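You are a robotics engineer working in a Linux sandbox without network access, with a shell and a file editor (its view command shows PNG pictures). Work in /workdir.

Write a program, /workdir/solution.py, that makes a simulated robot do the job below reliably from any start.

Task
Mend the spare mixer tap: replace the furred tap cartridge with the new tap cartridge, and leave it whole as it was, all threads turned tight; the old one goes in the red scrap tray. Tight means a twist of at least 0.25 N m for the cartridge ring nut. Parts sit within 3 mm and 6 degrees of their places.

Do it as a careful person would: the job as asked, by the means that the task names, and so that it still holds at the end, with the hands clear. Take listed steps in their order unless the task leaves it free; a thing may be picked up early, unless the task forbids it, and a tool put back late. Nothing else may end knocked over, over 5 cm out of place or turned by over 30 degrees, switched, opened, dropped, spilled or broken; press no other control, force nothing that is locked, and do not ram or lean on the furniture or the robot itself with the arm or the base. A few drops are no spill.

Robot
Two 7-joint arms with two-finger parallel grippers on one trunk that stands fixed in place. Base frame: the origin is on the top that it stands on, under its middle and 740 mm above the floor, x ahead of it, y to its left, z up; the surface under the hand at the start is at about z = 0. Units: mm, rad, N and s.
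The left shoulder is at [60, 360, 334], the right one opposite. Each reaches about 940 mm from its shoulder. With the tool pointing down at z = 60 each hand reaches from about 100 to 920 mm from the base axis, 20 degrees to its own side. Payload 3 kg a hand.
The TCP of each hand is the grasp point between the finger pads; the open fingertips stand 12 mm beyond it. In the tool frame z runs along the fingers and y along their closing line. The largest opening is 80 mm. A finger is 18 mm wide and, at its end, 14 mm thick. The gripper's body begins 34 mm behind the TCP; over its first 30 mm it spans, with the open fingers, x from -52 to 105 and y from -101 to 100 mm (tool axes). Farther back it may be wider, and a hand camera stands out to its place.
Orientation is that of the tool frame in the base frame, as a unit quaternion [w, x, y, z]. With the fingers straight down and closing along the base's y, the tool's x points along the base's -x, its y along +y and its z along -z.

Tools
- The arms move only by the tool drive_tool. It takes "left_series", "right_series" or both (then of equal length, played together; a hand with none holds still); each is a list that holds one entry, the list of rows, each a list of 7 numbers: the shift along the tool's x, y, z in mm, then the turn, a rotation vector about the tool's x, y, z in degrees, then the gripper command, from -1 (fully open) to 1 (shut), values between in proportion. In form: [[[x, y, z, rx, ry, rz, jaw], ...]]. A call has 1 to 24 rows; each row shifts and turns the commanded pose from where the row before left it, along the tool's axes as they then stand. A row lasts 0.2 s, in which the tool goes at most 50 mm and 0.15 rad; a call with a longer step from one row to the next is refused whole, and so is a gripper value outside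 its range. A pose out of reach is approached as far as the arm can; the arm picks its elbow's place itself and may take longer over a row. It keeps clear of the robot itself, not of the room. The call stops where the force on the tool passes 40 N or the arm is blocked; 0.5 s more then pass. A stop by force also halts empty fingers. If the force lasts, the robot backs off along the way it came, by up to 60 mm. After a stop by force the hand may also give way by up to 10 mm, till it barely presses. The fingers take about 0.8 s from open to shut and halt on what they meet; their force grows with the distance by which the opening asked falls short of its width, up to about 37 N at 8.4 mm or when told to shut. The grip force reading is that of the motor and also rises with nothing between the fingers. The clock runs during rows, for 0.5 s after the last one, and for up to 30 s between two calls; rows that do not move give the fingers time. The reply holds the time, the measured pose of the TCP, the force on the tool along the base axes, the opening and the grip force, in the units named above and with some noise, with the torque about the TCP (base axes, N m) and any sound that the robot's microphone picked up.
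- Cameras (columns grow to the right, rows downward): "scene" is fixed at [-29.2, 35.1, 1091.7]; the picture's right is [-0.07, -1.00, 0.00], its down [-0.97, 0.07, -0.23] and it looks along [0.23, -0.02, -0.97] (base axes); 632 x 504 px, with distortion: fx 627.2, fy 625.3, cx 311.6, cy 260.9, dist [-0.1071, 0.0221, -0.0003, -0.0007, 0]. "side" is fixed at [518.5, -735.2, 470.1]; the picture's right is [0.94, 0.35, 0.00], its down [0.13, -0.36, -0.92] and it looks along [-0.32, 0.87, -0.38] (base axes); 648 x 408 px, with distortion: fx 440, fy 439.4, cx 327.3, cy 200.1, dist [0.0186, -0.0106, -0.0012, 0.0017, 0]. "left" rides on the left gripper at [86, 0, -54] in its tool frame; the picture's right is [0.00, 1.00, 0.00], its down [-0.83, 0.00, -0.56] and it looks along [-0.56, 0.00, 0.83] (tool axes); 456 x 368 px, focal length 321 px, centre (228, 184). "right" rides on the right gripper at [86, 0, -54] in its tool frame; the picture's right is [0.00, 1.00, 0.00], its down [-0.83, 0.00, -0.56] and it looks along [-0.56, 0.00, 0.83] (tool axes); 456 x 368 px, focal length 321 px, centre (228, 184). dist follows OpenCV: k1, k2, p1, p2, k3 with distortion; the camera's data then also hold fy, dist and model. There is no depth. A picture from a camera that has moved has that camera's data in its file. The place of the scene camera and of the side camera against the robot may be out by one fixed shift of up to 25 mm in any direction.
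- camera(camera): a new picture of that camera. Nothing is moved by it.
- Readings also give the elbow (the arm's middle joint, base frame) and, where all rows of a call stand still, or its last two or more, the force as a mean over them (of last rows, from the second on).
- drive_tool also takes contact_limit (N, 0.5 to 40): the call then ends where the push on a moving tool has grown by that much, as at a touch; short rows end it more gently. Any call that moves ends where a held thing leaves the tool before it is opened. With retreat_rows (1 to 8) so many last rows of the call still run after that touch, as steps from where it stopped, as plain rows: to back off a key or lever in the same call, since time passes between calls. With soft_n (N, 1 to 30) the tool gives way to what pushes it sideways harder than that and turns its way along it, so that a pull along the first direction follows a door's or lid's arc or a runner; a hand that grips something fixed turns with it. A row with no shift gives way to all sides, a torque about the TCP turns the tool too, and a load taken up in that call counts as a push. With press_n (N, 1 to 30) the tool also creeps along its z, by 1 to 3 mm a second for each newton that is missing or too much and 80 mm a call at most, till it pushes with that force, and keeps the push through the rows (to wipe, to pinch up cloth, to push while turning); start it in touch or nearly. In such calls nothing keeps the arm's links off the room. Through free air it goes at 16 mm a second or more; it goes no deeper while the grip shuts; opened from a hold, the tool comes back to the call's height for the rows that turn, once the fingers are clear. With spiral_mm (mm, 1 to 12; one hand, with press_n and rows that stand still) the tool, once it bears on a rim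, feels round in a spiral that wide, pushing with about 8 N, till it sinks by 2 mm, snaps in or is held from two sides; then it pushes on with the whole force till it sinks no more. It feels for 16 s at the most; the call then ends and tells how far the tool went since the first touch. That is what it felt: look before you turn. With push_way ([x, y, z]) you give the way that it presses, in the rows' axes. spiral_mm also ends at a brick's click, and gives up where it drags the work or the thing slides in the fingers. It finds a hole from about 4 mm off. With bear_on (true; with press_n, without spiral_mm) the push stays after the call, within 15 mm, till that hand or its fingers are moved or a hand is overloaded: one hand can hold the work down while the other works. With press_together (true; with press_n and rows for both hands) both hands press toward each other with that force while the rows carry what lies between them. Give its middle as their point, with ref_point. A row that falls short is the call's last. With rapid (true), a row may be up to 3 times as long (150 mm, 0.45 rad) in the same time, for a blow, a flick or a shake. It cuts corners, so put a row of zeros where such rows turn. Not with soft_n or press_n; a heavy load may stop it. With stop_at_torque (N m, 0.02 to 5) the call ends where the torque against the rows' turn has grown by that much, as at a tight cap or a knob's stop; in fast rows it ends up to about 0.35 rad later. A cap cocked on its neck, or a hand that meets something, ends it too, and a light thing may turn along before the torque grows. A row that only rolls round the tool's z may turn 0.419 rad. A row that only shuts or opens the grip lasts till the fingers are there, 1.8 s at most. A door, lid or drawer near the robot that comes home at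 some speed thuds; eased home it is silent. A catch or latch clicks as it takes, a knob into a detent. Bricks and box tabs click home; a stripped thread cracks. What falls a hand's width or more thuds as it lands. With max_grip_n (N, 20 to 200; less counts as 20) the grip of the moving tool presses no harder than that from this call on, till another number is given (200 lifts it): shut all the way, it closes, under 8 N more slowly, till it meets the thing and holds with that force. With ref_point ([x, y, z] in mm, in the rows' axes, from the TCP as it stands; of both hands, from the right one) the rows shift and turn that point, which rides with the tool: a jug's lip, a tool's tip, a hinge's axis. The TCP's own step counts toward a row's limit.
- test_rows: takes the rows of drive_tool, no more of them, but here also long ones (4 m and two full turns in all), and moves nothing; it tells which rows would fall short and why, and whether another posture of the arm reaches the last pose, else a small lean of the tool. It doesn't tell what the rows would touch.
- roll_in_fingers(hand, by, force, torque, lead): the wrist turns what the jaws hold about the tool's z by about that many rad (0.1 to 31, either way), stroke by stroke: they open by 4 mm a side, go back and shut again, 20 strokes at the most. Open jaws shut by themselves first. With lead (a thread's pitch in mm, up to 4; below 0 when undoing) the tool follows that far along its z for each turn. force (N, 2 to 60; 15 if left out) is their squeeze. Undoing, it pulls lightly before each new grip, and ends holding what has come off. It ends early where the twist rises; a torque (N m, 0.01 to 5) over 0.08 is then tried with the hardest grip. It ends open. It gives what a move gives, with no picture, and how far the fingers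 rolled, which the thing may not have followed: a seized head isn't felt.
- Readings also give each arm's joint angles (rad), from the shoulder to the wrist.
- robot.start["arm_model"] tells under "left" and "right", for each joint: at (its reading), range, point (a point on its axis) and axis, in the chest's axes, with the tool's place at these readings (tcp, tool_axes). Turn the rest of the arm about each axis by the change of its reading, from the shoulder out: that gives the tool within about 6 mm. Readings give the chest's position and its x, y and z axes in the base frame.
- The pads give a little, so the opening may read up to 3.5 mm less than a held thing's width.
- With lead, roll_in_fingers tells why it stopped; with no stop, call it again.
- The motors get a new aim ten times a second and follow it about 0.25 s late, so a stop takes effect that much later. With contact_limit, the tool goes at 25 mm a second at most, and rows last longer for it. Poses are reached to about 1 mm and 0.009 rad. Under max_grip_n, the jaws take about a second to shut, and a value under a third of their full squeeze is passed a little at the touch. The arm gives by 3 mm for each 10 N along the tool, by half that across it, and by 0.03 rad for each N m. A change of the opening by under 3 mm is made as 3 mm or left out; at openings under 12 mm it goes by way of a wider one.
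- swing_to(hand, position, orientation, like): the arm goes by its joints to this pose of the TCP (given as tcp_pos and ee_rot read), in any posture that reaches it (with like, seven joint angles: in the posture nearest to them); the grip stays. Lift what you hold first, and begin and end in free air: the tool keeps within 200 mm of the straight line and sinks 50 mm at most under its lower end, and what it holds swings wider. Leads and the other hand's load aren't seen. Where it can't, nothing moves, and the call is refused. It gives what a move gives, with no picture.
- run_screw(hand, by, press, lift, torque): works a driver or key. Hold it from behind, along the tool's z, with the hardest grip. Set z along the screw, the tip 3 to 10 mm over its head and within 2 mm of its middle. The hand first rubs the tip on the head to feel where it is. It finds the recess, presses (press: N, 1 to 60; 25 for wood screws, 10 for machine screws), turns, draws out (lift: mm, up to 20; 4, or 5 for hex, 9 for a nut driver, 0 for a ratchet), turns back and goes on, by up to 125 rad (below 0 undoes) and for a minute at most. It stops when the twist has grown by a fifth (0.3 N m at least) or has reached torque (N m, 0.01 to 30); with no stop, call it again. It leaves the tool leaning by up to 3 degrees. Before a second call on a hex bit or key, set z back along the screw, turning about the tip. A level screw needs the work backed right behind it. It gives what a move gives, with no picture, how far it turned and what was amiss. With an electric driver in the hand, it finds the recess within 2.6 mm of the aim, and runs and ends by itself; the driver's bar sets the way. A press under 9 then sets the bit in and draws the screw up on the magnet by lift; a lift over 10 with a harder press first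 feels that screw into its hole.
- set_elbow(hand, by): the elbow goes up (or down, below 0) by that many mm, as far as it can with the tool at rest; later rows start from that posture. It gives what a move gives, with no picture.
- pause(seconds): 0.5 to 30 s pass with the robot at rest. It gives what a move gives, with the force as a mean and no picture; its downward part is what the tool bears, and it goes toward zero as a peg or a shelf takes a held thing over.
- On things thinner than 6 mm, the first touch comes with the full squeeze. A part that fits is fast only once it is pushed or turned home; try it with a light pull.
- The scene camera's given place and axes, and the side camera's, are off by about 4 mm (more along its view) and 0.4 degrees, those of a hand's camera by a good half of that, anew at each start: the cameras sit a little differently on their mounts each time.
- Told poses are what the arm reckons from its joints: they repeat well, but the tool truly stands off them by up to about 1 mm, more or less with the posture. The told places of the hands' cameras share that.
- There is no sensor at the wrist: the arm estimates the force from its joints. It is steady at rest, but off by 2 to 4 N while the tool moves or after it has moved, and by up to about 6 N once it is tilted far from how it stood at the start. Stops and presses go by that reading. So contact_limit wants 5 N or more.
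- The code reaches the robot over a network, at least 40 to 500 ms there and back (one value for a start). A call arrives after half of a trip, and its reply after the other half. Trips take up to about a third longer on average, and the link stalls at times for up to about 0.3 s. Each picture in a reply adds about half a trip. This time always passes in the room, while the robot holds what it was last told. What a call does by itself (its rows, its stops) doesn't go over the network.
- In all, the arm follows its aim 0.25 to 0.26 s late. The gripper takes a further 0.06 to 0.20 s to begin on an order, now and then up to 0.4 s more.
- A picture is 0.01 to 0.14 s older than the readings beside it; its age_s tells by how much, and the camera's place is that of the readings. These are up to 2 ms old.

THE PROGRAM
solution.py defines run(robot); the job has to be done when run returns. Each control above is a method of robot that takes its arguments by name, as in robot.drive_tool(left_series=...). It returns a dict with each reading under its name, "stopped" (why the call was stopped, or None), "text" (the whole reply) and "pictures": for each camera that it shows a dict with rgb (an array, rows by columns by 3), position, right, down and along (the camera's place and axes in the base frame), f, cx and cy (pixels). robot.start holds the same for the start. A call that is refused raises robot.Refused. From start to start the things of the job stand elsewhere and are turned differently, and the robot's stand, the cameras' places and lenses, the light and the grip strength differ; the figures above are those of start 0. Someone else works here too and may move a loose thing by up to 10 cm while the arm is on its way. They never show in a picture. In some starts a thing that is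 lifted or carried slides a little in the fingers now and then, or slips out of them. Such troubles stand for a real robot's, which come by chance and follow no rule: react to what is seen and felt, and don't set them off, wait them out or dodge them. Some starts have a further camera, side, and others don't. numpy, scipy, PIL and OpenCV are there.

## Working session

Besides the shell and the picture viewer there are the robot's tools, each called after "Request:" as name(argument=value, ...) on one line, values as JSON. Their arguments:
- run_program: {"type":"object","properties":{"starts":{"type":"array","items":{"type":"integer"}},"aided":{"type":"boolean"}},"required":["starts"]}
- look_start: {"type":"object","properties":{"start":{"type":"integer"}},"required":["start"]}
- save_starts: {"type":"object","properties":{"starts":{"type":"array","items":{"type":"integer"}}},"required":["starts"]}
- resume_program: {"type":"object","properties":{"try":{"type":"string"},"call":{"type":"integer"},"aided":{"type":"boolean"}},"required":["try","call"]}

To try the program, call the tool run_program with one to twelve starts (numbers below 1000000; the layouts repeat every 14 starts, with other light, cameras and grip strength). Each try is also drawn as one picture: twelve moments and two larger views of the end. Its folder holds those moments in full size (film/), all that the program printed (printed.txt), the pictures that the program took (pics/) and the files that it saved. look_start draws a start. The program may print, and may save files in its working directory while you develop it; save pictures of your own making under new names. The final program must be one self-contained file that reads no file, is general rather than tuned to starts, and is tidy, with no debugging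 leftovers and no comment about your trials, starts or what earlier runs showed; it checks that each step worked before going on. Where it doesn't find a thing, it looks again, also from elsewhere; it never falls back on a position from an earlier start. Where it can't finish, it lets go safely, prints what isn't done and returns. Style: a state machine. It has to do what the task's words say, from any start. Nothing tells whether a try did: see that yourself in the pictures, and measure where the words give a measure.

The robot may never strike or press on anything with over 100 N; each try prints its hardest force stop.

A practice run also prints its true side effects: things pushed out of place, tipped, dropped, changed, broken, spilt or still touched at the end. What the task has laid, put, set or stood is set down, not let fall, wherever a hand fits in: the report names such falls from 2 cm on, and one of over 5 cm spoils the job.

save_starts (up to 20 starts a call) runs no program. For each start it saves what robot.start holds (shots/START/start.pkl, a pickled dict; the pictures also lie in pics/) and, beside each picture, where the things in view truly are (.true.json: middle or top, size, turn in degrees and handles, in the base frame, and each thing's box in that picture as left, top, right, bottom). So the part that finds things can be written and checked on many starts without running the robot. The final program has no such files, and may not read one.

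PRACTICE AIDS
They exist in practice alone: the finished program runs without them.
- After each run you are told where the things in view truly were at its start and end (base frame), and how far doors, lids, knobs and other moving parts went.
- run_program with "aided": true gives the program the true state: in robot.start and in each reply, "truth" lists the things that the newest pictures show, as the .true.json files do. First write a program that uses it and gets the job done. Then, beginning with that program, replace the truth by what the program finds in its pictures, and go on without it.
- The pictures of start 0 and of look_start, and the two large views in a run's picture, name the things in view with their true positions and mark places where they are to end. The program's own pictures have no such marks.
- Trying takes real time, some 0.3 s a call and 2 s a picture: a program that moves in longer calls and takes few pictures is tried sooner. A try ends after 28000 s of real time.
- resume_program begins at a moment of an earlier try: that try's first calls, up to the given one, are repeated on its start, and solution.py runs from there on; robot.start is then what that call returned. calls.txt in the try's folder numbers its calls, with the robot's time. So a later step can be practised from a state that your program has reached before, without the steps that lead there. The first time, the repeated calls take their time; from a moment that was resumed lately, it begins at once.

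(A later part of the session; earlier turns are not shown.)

```bash
cd /workdir; cat dev/src/f_job.py
```

```text
# --------------------------------------------------------------------------------------- job

HOVER = 65.0            # a grasp is looked at from this far back
HAND_HEIGHT = 105.0     # the least height of an empty hand on its way
CARRY_HEIGHT = 40.0     # how high a part is lifted off the table
SAG = 20.0              # how much lower a part may hang that has slipped
TIGHT_TWIST = 0.5       # N m, twice what the ring nut needs
PITCHES = (0, -12, -25, -35, -50, 12, 22, 30, 36)                         # of the grasps worth trying
LAST_RESORTS = ((62, []), (80, []), (80, ["margin"]), (80, ["margin", "robot"]))    # openings, and what to disregard
LEVER_TURNS = np.array([0, 12, -12, 24, -24, 180, 168, 192, 156, 204.0])     # of the hand against the handle


class State(Enum):
    SURVEY = auto()         # map the table from above
    LOOK_ROUND = auto()     # look for the tap and the tray with the hands' cameras
    MEASURE_TAP = auto()    # find the tap exactly with the hand's camera
    DECIDE = auto()         # choose the next step from where the parts are
    FETCH = auto()          # take a part up from the table, or pull it off the tap
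    SHIFT = auto()          # get any hold on a part that lies too cramped for a proper one
    UNSCREW = auto()        # undo the ring nut and lift it off
    PARK = auto()           # stand the held part on the table
    SCRAP = auto()          # set the old cartridge down in the tray
    MOUNT = auto()          # put the held part on the tap
    TIGHTEN = auto()        # screw the ring nut tight
    SEARCH = auto()         # look for a part that is not where it was
    RECOVER = auto()        # get clear after a step has gone wrong
    RESCUE = auto()         # put a part that is held askew down in the open
    INSPECT = auto()        # look the finished job over and withdraw
    GIVE_UP = auto()        # let go safely and say what is not done
    DONE = auto()


class Job:
    """The state machine. Each state does one step, checks it, and returns the next state."""

    STEPS, TROUBLES = 160, 14       # it gives up after so many of either

    def __init__(self, robot):
        self.robot, self.room = robot, Room()
        self.arms = [Arm(robot, side, self.room) for side in ("left", "right")]
        self.worker = self.scrapper = None  # the arms that are to work on the tap and to go to the tray
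        self.arm = None                     # the arm that is in use
        self.tap = self.tray = None
        self.overheads, self.close_views = [], []
        self.scene_shift = np.zeros(3)      # the error of the scene camera's told place
        self.measured = False
        self.lies = {}                      # the parts that are not in the hand, as last seen
        self.lost = {}                      # the parts to be searched for, with the places where they last were
        self.losses = []                    # each part that was lost, with the place
        self.part = None                    # the part that the present step is about
        self.hold = None                    # how the hand holds it, while it does
        self.screwed = THREAD_TURN          # how far the ring nut is turned on
        self.axis = None                    # where the ring nut's axis is, as seen and then as felt
        self.strokes = None                 # the yaws between which the hand can turn the ring nut
        self.lever_costs = None             # what speaks against each of the LEVER_TURNS on the tap
        self.scrapped, self.fitted = False, []
        self.handovers = 0                  # how often the old cartridge has been left to the other hand

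    def run(self):
        state, troubles = State.SURVEY, 0
        for step in count():
            if state is State.DONE:
                return
            try:
                if state is not State.GIVE_UP and (step > self.STEPS or troubles > self.TROUBLES):
                    raise Stuck("too much has gone wrong")
                state = getattr(self, state.name.lower())()
            except (Trouble, self.robot.Refused) as trouble:
                print(f"{state.name.lower()}: {trouble}")
                state, troubles = State.RECOVER, troubles + 1
            except Exception as reason:
                print(f"Giving up: {reason}.")
                state = State.DONE if state is State.GIVE_UP else State.GIVE_UP

    # The states.

    def survey(self):
        pictures = self.robot.start["pictures"]
        self.overheads = [View(pictures["scene"])]
        self.close_views = [View(pictures[arm.side]) for arm in self.arms]
        self.spot_layout()
        for arm in self.arms[::-1]:
            self.put_away(arm)
        self.overheads.insert(0, self.overhead())
        self.spot_layout()
        self.arm, rest = self.arms[0], self.arms[0].pose
        for twist in (0, 1.6 * self.arm.twist_middle):
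            if self.arm.travel(rest + [0, 0, 0, twist, 0]):
                self.close_views.append(self.arm.look())
        self.spot_layout()
        return State.MEASURE_TAP if self.tap and self.tray else State.LOOK_ROUND

    def look_round(self):
        for x, y in product((230, 480), (230, 0, -230)):
            self.close_views += filter(None, [self.look_at((x, y), 480)])
            self.spot_layout()
            if self.tap and self.tray:
                return State.MEASURE_TAP
        raise Stuck("the tap or the scrap tray is nowhere to be seen")

    def measure_tap(self):
        arm = self.worker = self.scrapper = self.bring_out(self.arms[0])
        rough, whole = self.tap.foot, assembly([LEVER, NUT, OLD])
        poses = np.vstack([poses_over(rough, z, np.arange(0, 360, 15.0)) for z in (235, 335)])
        while True:
            pose = arm.reach(poses, arm.cost(poses, 0) + poses[:, 2], 0)
            if pose is None:
                raise Stuck("the tap cannot be made out from close by")
            views = [arm.look()]
            found = fit(whole, search_tap(views[0], rough).lie, views, (5, 5, 3, 0, 0, 5))
            if found.share > 0.3 and pose[2] < LAYERS[-1]:
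                break
            poses = poses[(poses[:, 2] != pose[2]) | (abs(wrap(poses[:, 3] - pose[3])) > 25)]
            self.close_views += views
            self.map_room()
        self.place_tap(found.lie)
        for z, sides in ((225, (0.05, 0.9)), (175, (0.92, 0.5, 0.05))):
            low, high = self.yaw_window(z, 140, 80)
            for side in sides:
                if arm.travel(pose_at(self.tap.foot, z, low + side * (high - low))):
                    arm.raise_elbow()
                    views.append(arm.look())
        tap, arm.mount = calibrate(whole, self.tap, views)
        self.place_tap(tap)

        self.scene_shift = tap.foot - rough
        for view in self.overheads:
            view.origin = view.told_origin + self.scene_shift
        self.overheads.append(self.overhead())
        self.close_views += views
        self.measured, self.axis = True, tap.foot
        self.spot_layout()
        self.strokes = self.yaw_window(NUT.seat + NUT.grip, 120, NUT.width + 16)
        self.lever_costs = self.rate_lever_turns()
        if NEW not in self.lies:
            self.lost[NEW] = tap.foot
        return State.DECIDE

    def decide(self):
        due = next((part for part in (NEW, NUT, LEVER) if part not in self.fitted), None)
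        in_the_way = [part for part in (LEVER, NUT, OLD, NEW) if part not in self.fitted and self.on_tap(part)]
        if self.hold:
            if self.part is OLD:
                return State.SCRAP
            return State.MOUNT if self.part is due and self.scrapped and not in_the_way else State.PARK
        if self.lost:
            self.part = next(iter(self.lost))
            return State.SEARCH
        if due is NUT and in_the_way == [NUT] and self.on_thread():
            return State.TIGHTEN
        self.part = in_the_way[0] if in_the_way else due if self.scrapped else OLD
        if self.part is None:
            return State.INSPECT
        return State.UNSCREW if self.part is NUT and self.on_thread() else State.FETCH

    def fetch(self):
        part, lie = self.part, self.lies[self.part]
        from_tap, grasps = self.on_tap(part), self.grasps(part, lie)
        if not grasps:
            return State.SHIFT
        poses, widths, costs = grasps
        back = max(HOVER, HAND_HEIGHT - lie.at(part.middle)[2])
        opening = min(widths[costs.argmin()] + (26 if from_tap else 34), 80)
        pose = self.reach_by_either(poses, costs, back, self.around(part), opening)
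        if pose is None:
            return State.SHIFT
        width, grasp = widths[(poses == pose).all(axis=1)][0], Lie.of_tool(pose).within(lie)

        for distance in (0,) if from_tap else (28, 0):
            if not self.see_again(part, SEEN if distance else SEEN / 2):
                self.arm.retreat(backed_off(pose, back))
                return self.lose(part, lie.at(part.middle))
            tool = grasp.out_of(self.lies[part])
            if apart(tool.foot, pose) > 9 and distance:
                return State.DECIDE
            self.approach(backed_off(pose_of(tool.foot, tool.axes), distance))
        self.close_on(width)
        self.take_up(self.lies[part])
        self.lift()
        return State.DECIDE

    def shift(self):
        part, lie = self.part, self.lies[self.part]
        back = max(HOVER, HAND_HEIGHT - lie.at(part.middle)[2])
        for opening, ignore in () if self.on_tap(part) else LAST_RESORTS:
            poses = self.rough_grasps(part, lie, opening)
            costs = abs(poses[:, 4]) / 3 + poses[:, 2]
            if "robot" in ignore:
                costs = -2 * self.room.clearance(backed_off(poses, 90)[:, :3], 0.0, self.arm)
            pose = self.reach_by_either(poses, costs, back, self.around(part) + ignore, opening)
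            if pose is not None:
                break
        else:
            print(f"Neither hand can get at what looks like the {part.name}.")
            return self.lose(part, lie.at(part.middle))
        if not self.see_again(part, SEEN / 2) or apart(self.lies[part].foot, lie.foot) > 6:
            return self.lose(part, lie.at(part.middle))
        self.approach(pose)
        self.arm.grip = self.arm.jaws(*np.linspace(opening, 0, 12), 0)
        self.take_up(lie)
        return State.RESCUE if self.arm.grip > 4 else State.RECOVER

    def unscrew(self):
        low, high = self.strokes
        arm = self.grip_nut(low)
        while True:
            self.screwed -= high - low
            self.stroke(high)
            if self.screwed < 240:
                z = arm.measured()[2]
                arm.move(raised(arm.pose, 4.5), rest=3)
                if arm.measured()[2] > z + 3 and arm.force()[2] > -5:
                    break
            if self.screwed < -THREAD_TURN:
                raise Stuck("the ring nut does not come loose")
            self.grip_nut(low, again=True)
        self.screwed = 0.0
        self.take_up(Lie.standing(self.axis, arm.measured()[2] - NUT.grip))
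        self.lift()
        return State.DECIDE

    def park(self):
        arm, part = self.arm, self.part
        poses, costs = self.free_spots()
        pose = arm.reach(raised(poses, CARRY_HEIGHT), costs, 0, onward=-CARRY_HEIGHT - 4)
        if pose is None:
            raise Stuck(f"there is no room for the {part.name}")
        lie = self.touch_down(0.0)
        self.release()
        if lie.tilt > 8 or part.lowest(lie) > 4:
            return self.lose(part, lie.at(part.middle))
        self.note(part, Lie.standing(lie.foot, 0, lie.heading))
        return State.DECIDE

    def scrap(self):
        arm, height = self.arm, TRAY_RIM + 18
        for leeway in (25, 25, 45, 45):
            poses, costs = self.tray_poses()
            if arm.reach(raised(poses, height - TRAY_FLOOR), costs, 0, onward=TRAY_FLOOR - height) is None:
                return self.hand_over()
            floor = spot_tray_floor(arm.look(), self.tray.foot)
            if floor is not None and apart(floor, self.held().at(OLD.middle)) < leeway:
                break
            self.find_tray(floor)
        else:
            raise Trouble("the scrap tray is not under the hand")
        try:
            arm.move(arm.pose + np.r_[(floor - self.held().at(OLD.middle))[:2] / 2, 0, 0, 0])
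            lie = self.touch_down(TRAY_FLOOR)
        except OutOfReach:
            self.lift()
            return self.hand_over()
        self.release()
        self.scrapped = self.shows_in_tray(arm.look())
        return State.DECIDE if self.scrapped else self.lose(OLD, lie.foot)

    def mount(self):
        arm, part = self.arm, self.part
        entry = MOUTH if part is NEW else STEM_TOP
        home = part.seat + (THREAD_PITCH * THREAD_TURN / 360 if part is NUT else 0)
        if arm is not self.worker or abs(self.hold.upright_pitch) > (27 if part is NEW else 14):
            return State.PARK
        if part is LEVER:
            yaws = [self.tap.heading + arm.measured()[3] - self.held().heading]
        elif part is NUT:
            yaws = self.strokes[1] - np.arange(0, 30, 5.0)
        else:
            yaws = np.arange(0, 360, 15.0)
        poses = np.array([self.hold.pose_for(self.tap.foot, home, yaw) for yaw in yaws])
        costs = arm.cost(raised(poses, -8 * (part is NEW)), 0, self.around(part))
        if part is NUT:
            costs += self.strokes[1] - yaws
        pose = arm.reach(raised(poses, entry + 20 - home), costs, 0, onward=home - entry - 20)
        if pose is None:
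            return State.PARK

        for ahead, aside in ((0, 0), (0, 0), (1.6, 0), (-1.6, 0), (0, 1.6), (0, -1.6)):
            view = arm.look()
            self.see_held(view)
            aim = self.see_tap(view).foot + ahead * level(pose[3]) + aside * level(pose[3] + 90)
            arm.move(self.hold.pose_for(aim, entry + 5, pose[3]), rest=2)
            arm.settle(0.5)
            arm.lower(self.hold.pose_for(aim, home - 1, pose[3]))
            if part is LEVER and self.held().foot[2] > home + 3.5:
                arm.feel_in()
            if self.held().foot[2] < home + 3.5:
                break
            arm.move(raised(arm.pose, entry + 20 - self.held().foot[2]), step=8, rest=1)
        else:
            print(f"The {part.name} does not go on; taking it anew.")
            return State.PARK

        arm.press({NEW: 26, NUT: 7, LEVER: 33}[part], 5)
        self.note(part, Lie.standing(self.tap.foot, home, self.tap.heading))
        self.release()
        for _ in range(2):
            if part is LEVER and not arm.latched:
                self.press_lever()
        if not self.check_seat(part, home) or part is LEVER and not arm.latched:
            return self.lose(part, self.tap.foot)
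        if part is not NUT:
            self.fitted.append(part)
        return State.DECIDE

    def tighten(self):
        low, high = self.strokes
        arm = self.grip_nut(high)
        while self.screwed < THREAD_TURN - 90:
            turn = min(high - low, THREAD_TURN - 70 - self.screwed)
< truncated lines 310-629 >
...) if apart(place, self.tap.foot) < 150 else None
        return [seated] * (seated is not None) + lies

    def confirm(self, part, guess, first):
        """Look at a guess closely from another side. Returns the part's lie, if both pictures show it."""
        place = guess.at(part.middle)
        second = self.look_at(place, 175, first)
        if second is None:
            return None
        if place[2] > 65:
            return self.see_on_tap(part, second)
        views = [self.unexplained(view) for view in (first, second)]
        self.close_views[10:] = self.close_views[10:][-4:] + views
        found = search(part.solids, part.rests(place, self.surface(place)), views[1], 12, FLAT)
        if self.arm is self.worker:     # only its camera is measured well enough for two views to agree
            flat, free = (best_of(fit(part.solids, lie, views, leeway) for lie in (guess, found.lie))
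                          for leeway in (FLAT, FREE))
            found = free if free.gain > 1.25 * flat.gain else flat
        column, row = np.maximum(second.project(found.lie.at(part.middle)).astype(int) - 25, 0)
        blue = second.blue[row:row + 50, column:column + 50].sum() > 375
        return found.lie if found.share > GLIMPSED and blue == (part is NEW) else None

    # Choosing poses.

    def yaw_window(self, z, most, opening):
        """With the hand over the tap: the widest range of yaw, up to the given one, that it has at this height."""
        arm = self.worker
        yaws = bearing(self.tap.foot - arm.shoulder) + arm.twist_middle + np.arange(-140, 141, 5.0)
        poses = poses_over(self.tap.foot, z, yaws)
        room = np.minimum(arm.clearance(poses, ["tap"] + [part.name for part in (LEVER, NUT, OLD, NEW)], opening), 45)
        steps = most // 5
        while steps > 5:
            least = np.lib.stride_tricks.sliding_window_view(room, steps + 1).min(axis=1)
            first = np.argmax(least - abs(np.arange(len(least)) - len(least) / 2) / 10)
            if least[first] < 8:
                steps -= 1
                continue
            barred = [end for end, beyond in ((first, -6), (first + steps, 6))
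                      if not arm.can_turn(poses[first + steps // 2], poses[end] + [0, 0, -2, beyond, 0])]
            if not barred:
                return yaws[first], yaws[first + steps]
            room[barred] = 0
        raise Stuck("there is no room to turn the hand over the tap")

    def rate_lever_turns(self):
        """With the hand over the tap: what speaks against each turn of the hand for pressing the lever on."""
        arm = self.worker
        poses = poses_over(self.tap.foot, LEVER.seat + LEVER.grip, self.tap.heading + LEVER_TURNS)
        costs = arm.cost(poses, HOVER, ["tap"] + [part.name for part in (LEVER, NUT, OLD, NEW)], 68.0)
        cramped = [np.isinf(cost) or not arm.can_turn(pose, raised(pose, -14)) for pose, cost in zip(poses, costs)]
        return np.minimum(costs + abs(wrap(LEVER_TURNS)) / 12 + 20 * np.array(cramped), 80)

    def grasps(self, part, lie):
        """Poses that take hold of the part, with its width at each and what speaks against each."""
        axis, floor, slanted = lie.axes[:, 2], part.lowest(lie), 8 < lie.tilt < 172
        if slanted:
            yaws = bearing(axis) + np.array([0.0, 180.0])
        elif part is LEVER:
            yaws = bearing(lie.axes[:, 0]) + (LEVER_TURNS if lie.tilt < 90 else np.array([90, -90, 70, -70, 110, -110]))
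        else:
            yaws = np.arange(0, 360, 15.0)
        against = np.zeros(len(yaws))
        if part is LEVER and lie.tilt <= 8:
            against = 1.5 * self.lever_costs
        options = []
        for (rank, (height, width)), (yaw, cost), pitch in product(enumerate(part.grips), zip(yaws, against), PITCHES):
            if pitch and self.on_tap(part) and not slanted:
                continue
            pose = np.r_[lie.at((0, 0, height)), yaw, pitch]
            rise = max(floor + 1 + least_height(pitch) - pose[2], 0)
            pose = raised(pose, rise)
            if rise > 6 or not straddles(pose, width, part, lie):
                continue
            hold = Hold(part, lie.within(Lie.of_tool(pose)))
            if part is OLD:
                cost += abs(pitch)
            else:
                cost += 1.2 * min(abs(hold.upright_pitch), 25) + 2 * hold.best_pitch()[1]
            options.append((pose, width, cost + 12 * (rank if lie.tilt < 45 else len(part.grips) - 1 - rank)))
        return [np.array(column) for column in zip(*options)]

    def rough_grasps(self, part, lie, opening):
        """Poses at any yaw that have the part between the fingers, which will turn it as they close."""
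        places = lie.at([part.middle, (0, 0, part.skin[:, 2].max() / 2)])
        poses = [pose_at(place, max(place[2] + rise, part.lowest(lie) + least_height(pitch) + 0.5), yaw, pitch)
                 for place, rise, yaw, pitch in product(places, (0, 6), range(0, 360, 15), (0, -20, -40, 18, 30, 40))
                 if part.lowest(lie) + least_height(pitch) - hang(TIP_CORNERS, pitch) < place[2] - 2]
        poses = [pose for pose in poses if straddles(pose, opening - 9, part, lie)]
        return np.unique(np.reshape(poses, (-1, 5)), axis=0)

    def free_places(self):
        """Up to 400 places of free table within the taker's reach, and the room round each."""
        places = GRID[::3, ::3].reshape(-1, 3)
        reach = apart(places, self.taker().shoulder)
        places = places[(places[:, 0] > 80) & (apart(places, self.tap.foot) < 520) & (reach > 320) & (reach < 780)]
        room = self.room.clearance(places + 15 * UP, 0.0, self.arm)
        between = np.linspace(places, self.tap.foot, 12) + 40 * UP
        usable = (room > 26) & (self.room.clearance(between, 0.0, self.arm, self.room.things).min(axis=0) > 0)
        if not usable.any():
            raise Stuck(f"there is no room for the {self.part.name}")
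        every = usable.sum() // 400 + 1
        return places[usable][::every], room[usable][::every]

    def free_spots(self):
        """Poses that set the held part down as upright as can be, on free table where it can be taken again."""
        arm, part = self.arm, self.part
        pitch, _ = self.hold.best_pitch()
        fall = self.hold.fall(pitch)
        places, room = self.free_places()
        wanted = 45 if abs(pitch - self.hold.upright_pitch) < 8 else 90
        costs = apart(places, self.tap.foot) / 12 - np.minimum(room, wanted) / 2

        yaws = np.arange(0, 360, 20.0)
        shifts = places[:, None] @ np.eye(3, 5)
        poses = shifts + [self.hold.pose_for((0, 0), fall, yaw, pitch) for yaw in yaws]
        again = shifts + poses_over((0, 0), part.grip, yaws)
        if part is LEVER:
            turn = LEVER_TURNS[self.lever_costs.argmin()]
            again[..., 3] += self.hold.lie.out_of(Lie.of_tool(pose_at((0, 0), 0, 0, pitch))).heading + turn
        load, arm.load = arm.load, NO_LOAD
        regrasp = self.taker().cost(again, HOVER, ["arms"] * (arm is not self.taker()), 80.0)
        arm.load = load
        regrasp = regrasp if part is LEVER else regrasp.min(axis=1, keepdims=True)
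        twisting = abs(arm.polar(poses)[..., 3] - arm.polar(arm.pose)[3]) / 30
        costs = costs[:, None] + twisting + np.minimum(regrasp, 200) + arm.cost(poses, 35, opening=70.0)
        best = np.arange(len(places)), costs.argmin(axis=1)
        return poses[best], costs[best]

    def tray_poses(self):
        """Poses that set the old cartridge in the tray, standing or lying; steep ones as a last resort."""
        arm, poses, costs = self.arm, [], []
        outward = bearing(self.tray.foot - arm.shoulder)
        place, steepest = self.tray.foot + 8 * level(outward), -30 if self.handovers < 2 else -45
        for pitch, twist in product(np.arange(steepest, 21, 5.0), range(-120, 121, 30)):
            tilt = abs(wrap(pitch - self.hold.upright_pitch))
            if not self.hold.fall(pitch):
                poses.append(self.hold.pose_for(place, TRAY_FLOOR, outward + twist, pitch))
                costs.append(0.8 * min(tilt, abs(tilt - 90)))
        poses = np.array(poses).reshape(-1, 5)
        return poses, costs + arm.cost(poses, HOVER, ["tray", "tray's rim"], 50.0)

    # Going places.

    def reach_by_either(self, poses, costs, back, ignore, opening):
        """Let whichever hand can go and wait so far behind the best of these poses. Returns that pose, or None."""
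        for arm in sorted(self.arms, key=lambda arm: arm is not self.taker()) if len(poses) else ():
            total = costs + arm.cost(poses, back, ignore + ["arms"] * (arm is not self.arm), opening)
            if np.isfinite(total).any():
                self.bring_out(arm).jaws(opening)
                pose = arm.reach(poses, total, back)
                if pose is not None:
                    return pose
        return None

    def put_away(self, arm):
        """An idle arm goes up and aside; one beside the tap points away from it, to leave the most room."""
        outward = np.sign(arm.shoulder[1])
        if arm.way_back is None:
            poses = arm.aloft(outward * np.arange(30.0, -70, -10))
            poses = np.vstack([poses[arm.clearance(poses) > arm.ROOMY], arm.home])
            if arm.reach(poses, np.arange(len(poses)), 0) is None:
                raise Stuck(f"the {arm.side} arm cannot withdraw")
            arm.swing(arm.pose)
            arm.way_back = arm.polar(arm.pose)[0]
        beside = self.tap and apart(self.tap.foot, arm.shoulder) < 420 and arm is not self.arms[0]
        if beside and len(self.fitted) < 3 and abs(arm.polar(arm.pose)[0] - arm.way_back) < 1:
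            arm.sweep(outward * np.clip(abs(wrap(bearing(arm.shoulder - self.tap.foot))) - 10, 80, 150))

    def bring_out(self, arm):
        for other in self.arms:
            if other is not arm:
                self.put_away(other)
        if arm.way_back is not None:
            turn = arm.polar(arm.pose)[0]
            for turn in np.linspace(turn, arm.way_back, int(np.ceil(abs(turn - arm.way_back) / 50)) + 1)[1:]:
                arm.swing(arm.aloft(turn))
        self.arm, arm.way_back = arm, None
        return arm

    # Handling.

    def approach(self, pose):
        if self.arm.move(pose, step=8, rest=2, contact_limit=12):
            self.arm.barred.append(pose)
            for part, lie in list(self.lies.items()):
                if part is not self.part and not self.on_tap(part) and apart(lie.foot, pose) < 130:
                    self.lose(part, lie.at(part.middle))
            raise Trouble(f"something is in the way of the {self.part.name}")
        self.arm.settle(0.8)

    def close_on(self, width):
        self.arm.grip = self.arm.jaws(width + 6, width + 3, width, width - 3, 0, 0)
        if abs(self.arm.grip - width) > 4.5:
            self.lose(self.part, self.arm.pose)
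            raise Trouble(f"the fingers closed to {self.arm.grip:.0f} mm, not on the {self.part.name}")

    def get_clear(self):
        """Draw the held part off the tap, or lift it off the table."""
        arm, lie = self.arm, self.held()
        low = self.part.lowest(lie)
        if apart(lie.foot, self.tap.foot) < 20 and low > 30:
            top = STEM_TOP if self.on_tap(OLD) or self.on_tap(NEW) else MOUTH
            arm.move(raised(arm.pose, max(top + 18 - low, 5)), step=4, rest=1)
        elif low < CARRY_HEIGHT:
            distance = (CARRY_HEIGHT - low) / max(np.cos(np.radians(arm.pose[4])), 0.6)
            arm.retreat(backed_off(arm.pose, distance), step=10, rest=1)

    def lift(self):
        self.get_clear()
        self.see_held(self.arm.look())

    def touch_down(self, z):
        """Lower the held part till it rests on the surface at this height. Returns how it lies then."""
        arm = self.arm
        self.see_held(arm.look())
        fall = self.hold.fall(arm.pose[4])
        floor = z + hang(TIP_CORNERS, arm.pose[4]) + 1
        arm.lower(raised(arm.pose, max(z + (fall or -3) - self.part.lowest(self.held()), floor - arm.pose[2])))
        lie = self.held()
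        if self.part.lowest(lie) > z + fall + 10:
            self.note_obstacle(lie.foot, self.part.lowest(lie))
            raise Trouble(f"the {self.part.name} has touched something on its way down")
        arm.ease()
        self.note(self.part, lie)
        return lie

    def release(self):
        arm = self.arm
        width = float(arm.read("opening"))
        self.hold, arm.load = None, NO_LOAD
        arm.slacken()
        arm.jaws(width + 3, width + 9, width + 26)
        arm.retreat(backed_off(arm.pose, 35))
        arm.retreat(raised(arm.pose, max(HOVER - 35, HAND_HEIGHT - arm.pose[2])), rest=1)
        arm.settle()

    def lower_and_let_go(self):
        arm = self.arm
        if self.hold:
            arm.move(pose_at(arm.pose, least_height(arm.pose[4]) + 2, *arm.pose[3:]), step=3, contact_limit=7)
        if arm.opening == 0:
            self.release()

    def nut_pose(self, place, yaw):
        undone = THREAD_TURN - np.clip(self.screwed, 0, THREAD_TURN)
        return pose_at(place, NUT.seat + NUT.grip + THREAD_PITCH * undone / 360, yaw)

    def grip_nut(self, yaw, again=False):
        """Take hold of the ring nut on its thread: coming from afar, or again after a stroke."""
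        self.part, arm, pose = NUT, self.bring_out(self.worker), self.nut_pose(self.axis, yaw)
        if again:
            arm.move(self.nut_pose(arm.measured(), arm.pose[3]))
            arm.slacken()
            arm.jaws(NUT.width + 16)
            arm.drive(np.linspace(arm.pose, pose, int(np.ceil(abs(yaw - arm.pose[3]) / 22)) + 1)[1:])
            arm.settle()
        else:
            arm.jaws(NUT.width + 24)
            if arm.reach(pose[None], [0], HOVER) is None:
                raise Stuck("the hand cannot get at the ring nut")
            self.approach(pose)
            arm.pose = pose
        self.close_on(NUT.width)
        return arm

    def stroke(self, yaw, **options):
        """Turn the gripped nut to this yaw, following its thread; screwing on, bear on it a little."""
        arm, start = self.arm, self.arm.measured()
        pose = raised(self.nut_pose(self.axis, yaw), -1.5 * (yaw < arm.pose[3]))
        rows = int(np.ceil(abs(yaw - arm.pose[3]) / 12))
        stopped = arm.drive([*np.linspace(arm.pose, pose, rows + 1)[1:], pose], **options)
        if abs(arm.pose[3] - start[3]) > 45:
            self.axis = pivot(start, arm.measured())    # the nut has led the hand round its true axis
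        return stopped

    def press_lever(self):
        """Press the lever home with the shut fingers."""
        arm = self.arm
        arm.jaws(0)
        top = pose_at(self.tap.foot, LEVER.seat + 27 + FINGERTIP, arm.pose[3])
        arm.move(raised(top, 40))
        arm.lower(top)
        arm.press(35, 6)
        arm.move(raised(top, 40))
        arm.jaws(68)


def run(robot):
    Job(robot).run()
```

```bash
cd /workdir; sed -n 305,632p dev/src/f_job.py
```

```text
    def tighten(self):
        low, high = self.strokes
        arm = self.grip_nut(high)
        while self.screwed < THREAD_TURN - 90:
            turn = min(high - low, THREAD_TURN - 70 - self.screwed)
            self.screwed += turn
            if self.stroke(high - turn, stop_at_torque=0.6):
                self.screwed = THREAD_TURN
            self.grip_nut(high, again=True)
        for _ in range(8):
            tight = arm.roll(by=6.0, force=60, torque=TIGHT_TWIST, lead=THREAD_PITCH)
            if tight:
                break
        self.screwed = THREAD_TURN
        self.note(NUT, Lie.standing(self.tap.foot, NUT.seat))
        self.release()
        arm.untwist()
        if not tight or not self.check_seat(NUT, NUT.seat):
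            raise Trouble("the ring nut is not tight on its seat")
        self.fitted.append(NUT)
        return State.DECIDE

    def search(self):
        part = self.part
        self.room.things["unseen"] = [Block(self.tap.foot, 170, 45)]
        for place in self.places_to_search(self.lost[part]):
            view = self.look_at(place, 265)
            for guess in self.guesses(part, view, place) if view else ():
                lie = self.confirm(part, guess, view)
                if lie:
                    del self.lost[part], self.room.things["unseen"]
                    self.note(part, lie)
                    self.map_room()
                    self.scrapped |= part is OLD and self.settled_in_tray(lie)
                    return State.DECIDE
        raise Stuck(f"the {part.name} is nowhere to be found within reach")

    def recover(self):
        arm = self.arm
        if not self.measured:
            for arm in self.arms:
                if arm.reply.get("stopped") and arm.barred:
                    self.note_obstacle(arm.barred[-1], 1000)
                    arm.retreat(arm.home)
            return State.SURVEY
        grip, arm.grip = arm.grip, 0.0
        arm.grip = opening = arm.jaws(arm.opening)
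        if self.hold and opening < 4:
            self.lose(self.part, self.held().at(self.part.middle))
        if self.hold and opening < grip - 3:
            return State.RESCUE
        if not self.hold:
            arm.jaws(max(opening + 16, 40))
            arm.retreat(backed_off(arm.pose, 30), step=8)
            arm.retreat(raised(arm.pose, np.clip(200 - arm.pose[2], 0, 40)), step=8, rest=1)
        else:
            self.lift()
        return State.DECIDE

    def rescue(self):
        arm, lie = self.arm, self.held()
        self.take_up(Lie(lie.foot - SAG * UP, lie.axes))
        self.get_clear()
        places, room = self.free_places()
        poses = arm.pose + (places - point(lie.at(self.part.middle), self.part.lowest(self.held()) - 15)) @ np.eye(3, 5)
        costs = apart(poses, arm.pose) / 12 - np.minimum(room, 100) + 25 * self.losses_at(places, 40)
        if arm.reach(poses, costs + arm.cost(poses, 0), 0) is None:
            raise Stuck(f"there is no room for the {self.part.name}")
        self.lower_and_let_go()
        return self.lose(self.part, arm.pose)

    def inspect(self):
        for arm in self.arms:
            self.put_away(arm)
        if not self.worker.latched:
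            self.fitted.remove(LEVER)
            return State.DECIDE
        if not self.shows_in_tray(self.overhead()):
            view = self.look_at(self.tray.foot, 265)
            if view and not self.shows_in_tray(view):
                self.scrapped = False
                return self.lose(OLD, self.tray.foot)
            self.put_away(self.arm)
        print("The tap has its new cartridge, and the old one is in the scrap tray.")
        return State.DONE

    def give_up(self):
        undone = [f"the {part.name} is not fitted" for part in (NEW, NUT, LEVER) if part not in self.fitted]
        print("Not done:", "; ".join(["the old cartridge is not in the tray"] * (not self.scrapped) + undone))
        for step in (self.park, self.lower_and_let_go, lambda: self.put_away(self.arm)):
            with suppress(Trouble, Stuck, self.robot.Refused):
                if self.arm and (self.hold or step != self.park):
                    step()
        return State.DONE

    # What is where.

    def note(self, part, lie):
        self.lies[part] = lie
        self.room.things[part.name] = [Block(centre, centre[2] + 0.7 * radius, radius) for centre, radius in
                                       zip(lie.at(part.balls[:, :3]), part.balls[:, 3])]

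    def note_obstacle(self, place, height):
        self.room.things.setdefault("obstacles", []).append(Block(place, height, 30))

    def forget(self, part):
        self.lies.pop(part, None)
        self.room.things.pop(part.name, None)

    def lose(self, part, place):
        print(f"Looking for the {part.name}.")
        self.forget(part)
        self.lost[part], self.hold, self.arm.load = point(place, 0), None, NO_LOAD
        self.losses.append((part, place))
        return State.DECIDE

    def hand_over(self):
        """The arm in use cannot reach into the tray: have the old cartridge parked for the other one."""
        self.scrapper = next(arm for arm in self.arms if arm is not self.arm)
        self.handovers += 1
        if self.handovers > 4:
            raise Stuck("the scrap tray is out of reach")
        return State.PARK

    def taker(self):
        """The arm that should take the present part up."""
        return self.scrapper if self.part is OLD else self.worker

    def take_up(self, lie):
        """From now on the part, which lies so, rides with the hand."""
        self.forget(self.part)
        self.hold = Hold(self.part, lie.within(self.arm.tool()))
        self.arm.load = np.c_[self.hold.lie.at(self.part.balls[:, :3]), self.part.balls[:, 3]]

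    def held(self):
        return self.hold.lie.out_of(self.arm.tool())

    def on_tap(self, part):
        middle = self.lies[part].at(part.middle) if part in self.lies else None
        return middle is not None and apart(middle, self.tap.foot) < 35 and middle[2] > 65

    def on_thread(self):
        return self.on_tap(NUT) and self.lies[NUT].foot[2] < NUT.seat + 7.5

    def settled_in_tray(self, lie):
        """Tell whether the old cartridge is in the tray: clear of the rim, or else not to be laid any better."""
        middle = lie.at(OLD.middle)
        leaning = 10 < lie.tilt < 80
        return self.surface(middle) == TRAY_FLOOR and (not leaning or self.losses_at(middle, 60) > 1)

    def around(self, part):
        """The things that the hand may come close to when it handles this part."""
        if part in self.lies and not self.on_tap(part):
            return [part.name, "tray"]
        return ["tap", part.name] + [other.name for other in self.lies if self.on_tap(other)]

    def place_tap(self, lie):
        tap = self.tap = Lie.standing(lie.foot, 0, lie.heading)
        self.room.things["tap"] = [Block(tap.foot, MOUTH, 26), Block(tap.foot, 7, 0, tap.heading, PLATE),
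                                   Block(tap.foot, 18, 0, tap.heading, PLINTH),
                                   Block(tap.at((55, 0, 0)), 75, 15, tap.heading, (50, 0))]
        for part in (LEVER, NUT, OLD):
            self.note(part, Lie.standing(tap.foot, part.seat, tap.heading))

    def place_tray(self, place, heading):
        self.tray = Lie.standing(place, 0, heading)
        self.room.things["tray"] = [Block(place, TRAY_RIM, 12, heading, np.array(TRAY) - 10)]
        self.room.things["tray's rim"] = [
            Block(self.tray.foot + out * level(heading + turn), TRAY_RIM, 0, heading + turn, (0, along))
            for turn, (out, along) in zip((0, 90, 180, 270), (TRAY, TRAY[::-1]) * 2)]

    # Seeing.

    def overhead(self):
        view = View(self.robot.camera(camera="scene")["pictures"]["scene"])
        view.origin = view.told_origin + self.scene_shift
        return view

    def spot_layout(self):
        """Take from the pictures so far where the things roughly are, and map the room round them."""
        def first(spot):
            return next((found for found in map(spot, self.overheads + self.close_views) if found is not None), None)

        tap, tray, blue = None if self.measured else first(spot_tap), first(spot_tray), first(spot_blue)
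        if tap is not None:
            self.tap = Lie.standing(tap)
            self.room.things["tap"] = [Block(tap, 150, 125)]
            self.arms.sort(key=lambda arm: abs(apart(tap, arm.shoulder) - 500))
        if tray is not None:
            self.place_tray(*tray)
        if blue is not None:
            self.note(NEW, Lie.standing(blue))
        self.map_room()

    def map_room(self):
        small = [(thing.foot, half[0] + 10) for thing, half in ((self.tap, PLATE), (self.tray, TRAY)) if thing]
        self.room.map(self.overheads, self.close_views, small)

    def see_tap(self, view):
        """Where this picture shows the tap; seen from the pose of the work, it shares that pose's errors."""
        found = fit(assembly(filter(self.on_tap, self.lies)), self.tap, [view], (0.7, 0.7, 0.7, 0, 0, 0))
        return found.lie if found.share > SEEN else self.tap

    def see_on_tap(self, part, view):
        """The part's lie on the tap, or None if this picture looks more like the tap without it."""
        tap = self.see_tap(view)
        if part is LEVER:
            lies = [Lie.standing(tap.foot, part.seat + rise, turn) for rise in (0, 6) for turn in range(0, 360, 6)]
            lever = search(part.solids, lies, view, 0, (1, 1, 3, 0, 0, 5)).lie
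            tap = Lie.standing(tap.foot, tap.foot[2], lever.heading)
        rest = assembly(other for other in self.lies if other is not part and self.on_tap(other))
        heights = part.seat + np.arange(-2, 13, 0.5)
        gains = [Outline(rest + [solid.lifted(z) for solid in part.solids], tap, view).gain(tap) for z in heights]
        if max(gains) - Outline(rest, tap, view).gain(tap) < (-20 if part is NUT else 60):
            return None
        return Lie.standing(tap.foot, heights[np.argmax(gains)], tap.heading)

    def see_again(self, part, least):
        """Check from close by that the part is where it was, and bring its lie on the table up to date."""
        view = self.arm.look()
        if self.on_tap(part):
            return self.see_on_tap(part, view) is not None
        found = search(part.solids, [self.lies[part]], view, 14, FLAT)
        if found.share > SEEN:
            self.note(part, found.lie)
        return found.share > least

    def see_held(self, view):
        """Measure how the part lies in the fingers now: it may have slid down or swung."""
        tool, long = self.arm.tool(), self.part in (OLD, NEW)
        leeway = (0.7 * long, 2, 4, 0, 3 * long, 0)
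        guesses = [self.hold.lie.nudged(np.array([*tool.axes[2] * -slide, 0, swing, 0]))
                   for slide, swing in [(0, 0), (3.5, 0), (7, 0), (12, 0)] + [(0, 7), (0, -7)] * long]
        fits = [fit(self.part.solids, guess.out_of(tool), [view], leeway, tool) for guess in guesses]
        found = max(fits, key=lambda found: found.gain * (1.12 if found is fits[0] else 1))
        if found.share > (0.15 if abs(self.hold.upright_pitch) < 30 else 0.28):
            self.take_up(found.lie)

    def check_seat(self, part, z):
        """Tell whether a picture shows the part on the tap at this height, and facing the tap's way."""
        lie = self.see_on_tap(part, self.arm.look())
        return lie is not None and abs(lie.foot[2] - z) < 3 and abs(wrap(lie.heading - self.tap.heading)) < 4

    def shows_in_tray(self, view):
        """Tell whether this picture shows something of the old cartridge's size amid the tray's red."""
        points = GRID + 0.7 * TRAY_RIM * UP
        red = (view.from_above(view.red, points) > 0.5) & (apart(GRID, self.tray.foot) < 190)
        if not red.any():
            return False
        inside = cv2.fillConvexPoly(np.zeros(red.shape, np.uint8), cv2.convexHull(max(blobs(red), key=len)), 1)
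        other = cv2.erode(inside, disc(2)) & (view.from_above(~view.red & ~view.table, points) > 0.5)
        return cv2.morphologyEx(other, cv2.MORPH_OPEN, disc(2)).any()

    def find_tray(self, floor):
        """The tray is not where it was: go by the piece of it that shows, or look for it from above."""
        found = floor, self.tray.heading
        if floor is None:
            self.put_away(self.arm)
            found = spot_tray(self.overhead())
            self.bring_out(self.arm)
        if found is None:
            raise Trouble("the scrap tray is not to be seen")
        self.place_tray(*found)

    def look_at(self, place, distance, unlike=None):
        """A hand's picture of a place from this far, if possible from another side than a given view; or None."""
        target = point(place, 110 if self.measured and apart(place, self.tap.foot) < 30 else 15)
        yaws, pitches, farther = np.array(list(product(np.arange(0, 360, 15.0), (0, -15, -30, 15), (0, 100)))).T
        poses = np.c_[np.tile(target, (len(yaws), 1)), yaws, pitches]
        poses[:, :3] -= tool_axes(poses) @ CAMERA + (distance + farther[:, None]) * (tool_axes(poses) @ CAMERA_AIM)
        poses[:, 2] = np.maximum(poses[:, 2], HAND_HEIGHT)
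        costs = abs(pitches + 5) / 3 + farther / 3
        if unlike:
            costs += np.maximum(75 - abs(wrap(poses[:, 3] - bearing(target - unlike.origin))), 0) / 2
        return None if self.reach_by_either(poses, costs, 0, [], 80.0) is None else self.arm.look()

    def places_to_search(self, last):
        """Where a part was last, then what has changed as seen from above, then all over the table."""
        yield last
        for arm in self.arms:
            self.put_away(arm)
        spots = self.strange_spots(self.overhead(), last, 900, self.overheads[0])
        yield from sorted(spots, key=lambda spot: apart(spot, last))[:6]
        places = GRID[45::45, 10::45].reshape(-1, 3)
        places = places[self.room.clearance(places, 0.0, self.arm, self.room.things) > 0]
        yield from places[np.argsort(apart(places, last))][:20]

    def strange_spots(self, view, near, span, before=None):
        """Places where this picture shows something small that is not known, or that an earlier one did not show."""
        def in_sight(spot):
            ray = spot + 20 * UP + np.arange(0, 400, 8)[:, None] * unit(view.origin - spot)
            looker = None if before else self.arm
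            return self.room.clearance(ray[ray[:, 2] < view.origin[2]], 0.0, looker, self.room.things).min() > -10

        blocks = [block for name, blocks in self.room.things.items() for block in blocks
                  if name not in ("unseen", "tray") and (block.height > 20 or not before)]
        known = view.covered(block.corners() for block in blocks) | (view.unchanged(before) if before else False)
        return list(filter(in_sight, spot_loose(view, known, near, span)))

    def surface(self, place):
        """The height of what a thing at this place rests on."""
        for thing, half, z in ((self.tap, PLINTH, 18.0), (self.tap, PLATE, 6.5), (self.tray, TRAY, TRAY_FLOOR)):
            if (abs(thing.local(point(place, 0))[:2]) < half).all():
                return z
        return 0.0

    def unexplained(self, view):
        """This view without the edges of the tap and of the other parts."""
        others = view.covered(lie.at(solid.places) for part, lie in self.lies.items() for solid in part.solids)
        return view.without(ndimage.binary_dilation(others), self.tap.at(Outline(TAP, self.tap, view).places))

    def losses_at(self, places, span):
        """How often the present part has been lost within this span of each place."""
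        return sum(apart(places, place) < span for part, place in self.losses if part is self.part)

    def guesses(self, part, view, place):
        """The lies that this picture suggests for the part round the place, the likeliest first."""
        spots = self.strange_spots(view, place, 190)
        spots = [spot for spot in spots if view.project(spot)[1] < 0.8 * len(view.rgb)][:5]
        spots += [place] * all(apart(spot, place) > 20 for spot in spots)
        plain = self.unexplained(view)
        fits = [search(part.solids, part.rests(spot, self.surface(spot)), plain, 20, FLAT) for spot in spots]
        lies = [found.lie for found in sorted(fits, key=lambda found: -found.share) if found.share > GLIMPSED]
        lies = [lie for lie in lies if self.losses_at(lie.at(part.middle), 12) < 3][:3]
        seated = self.see_on_tap(part, view) if apart(place, self.tap.foot) < 150 else None
        return [seated] * (seated is not None) + lies

    def confirm(self, part, guess, first):
```

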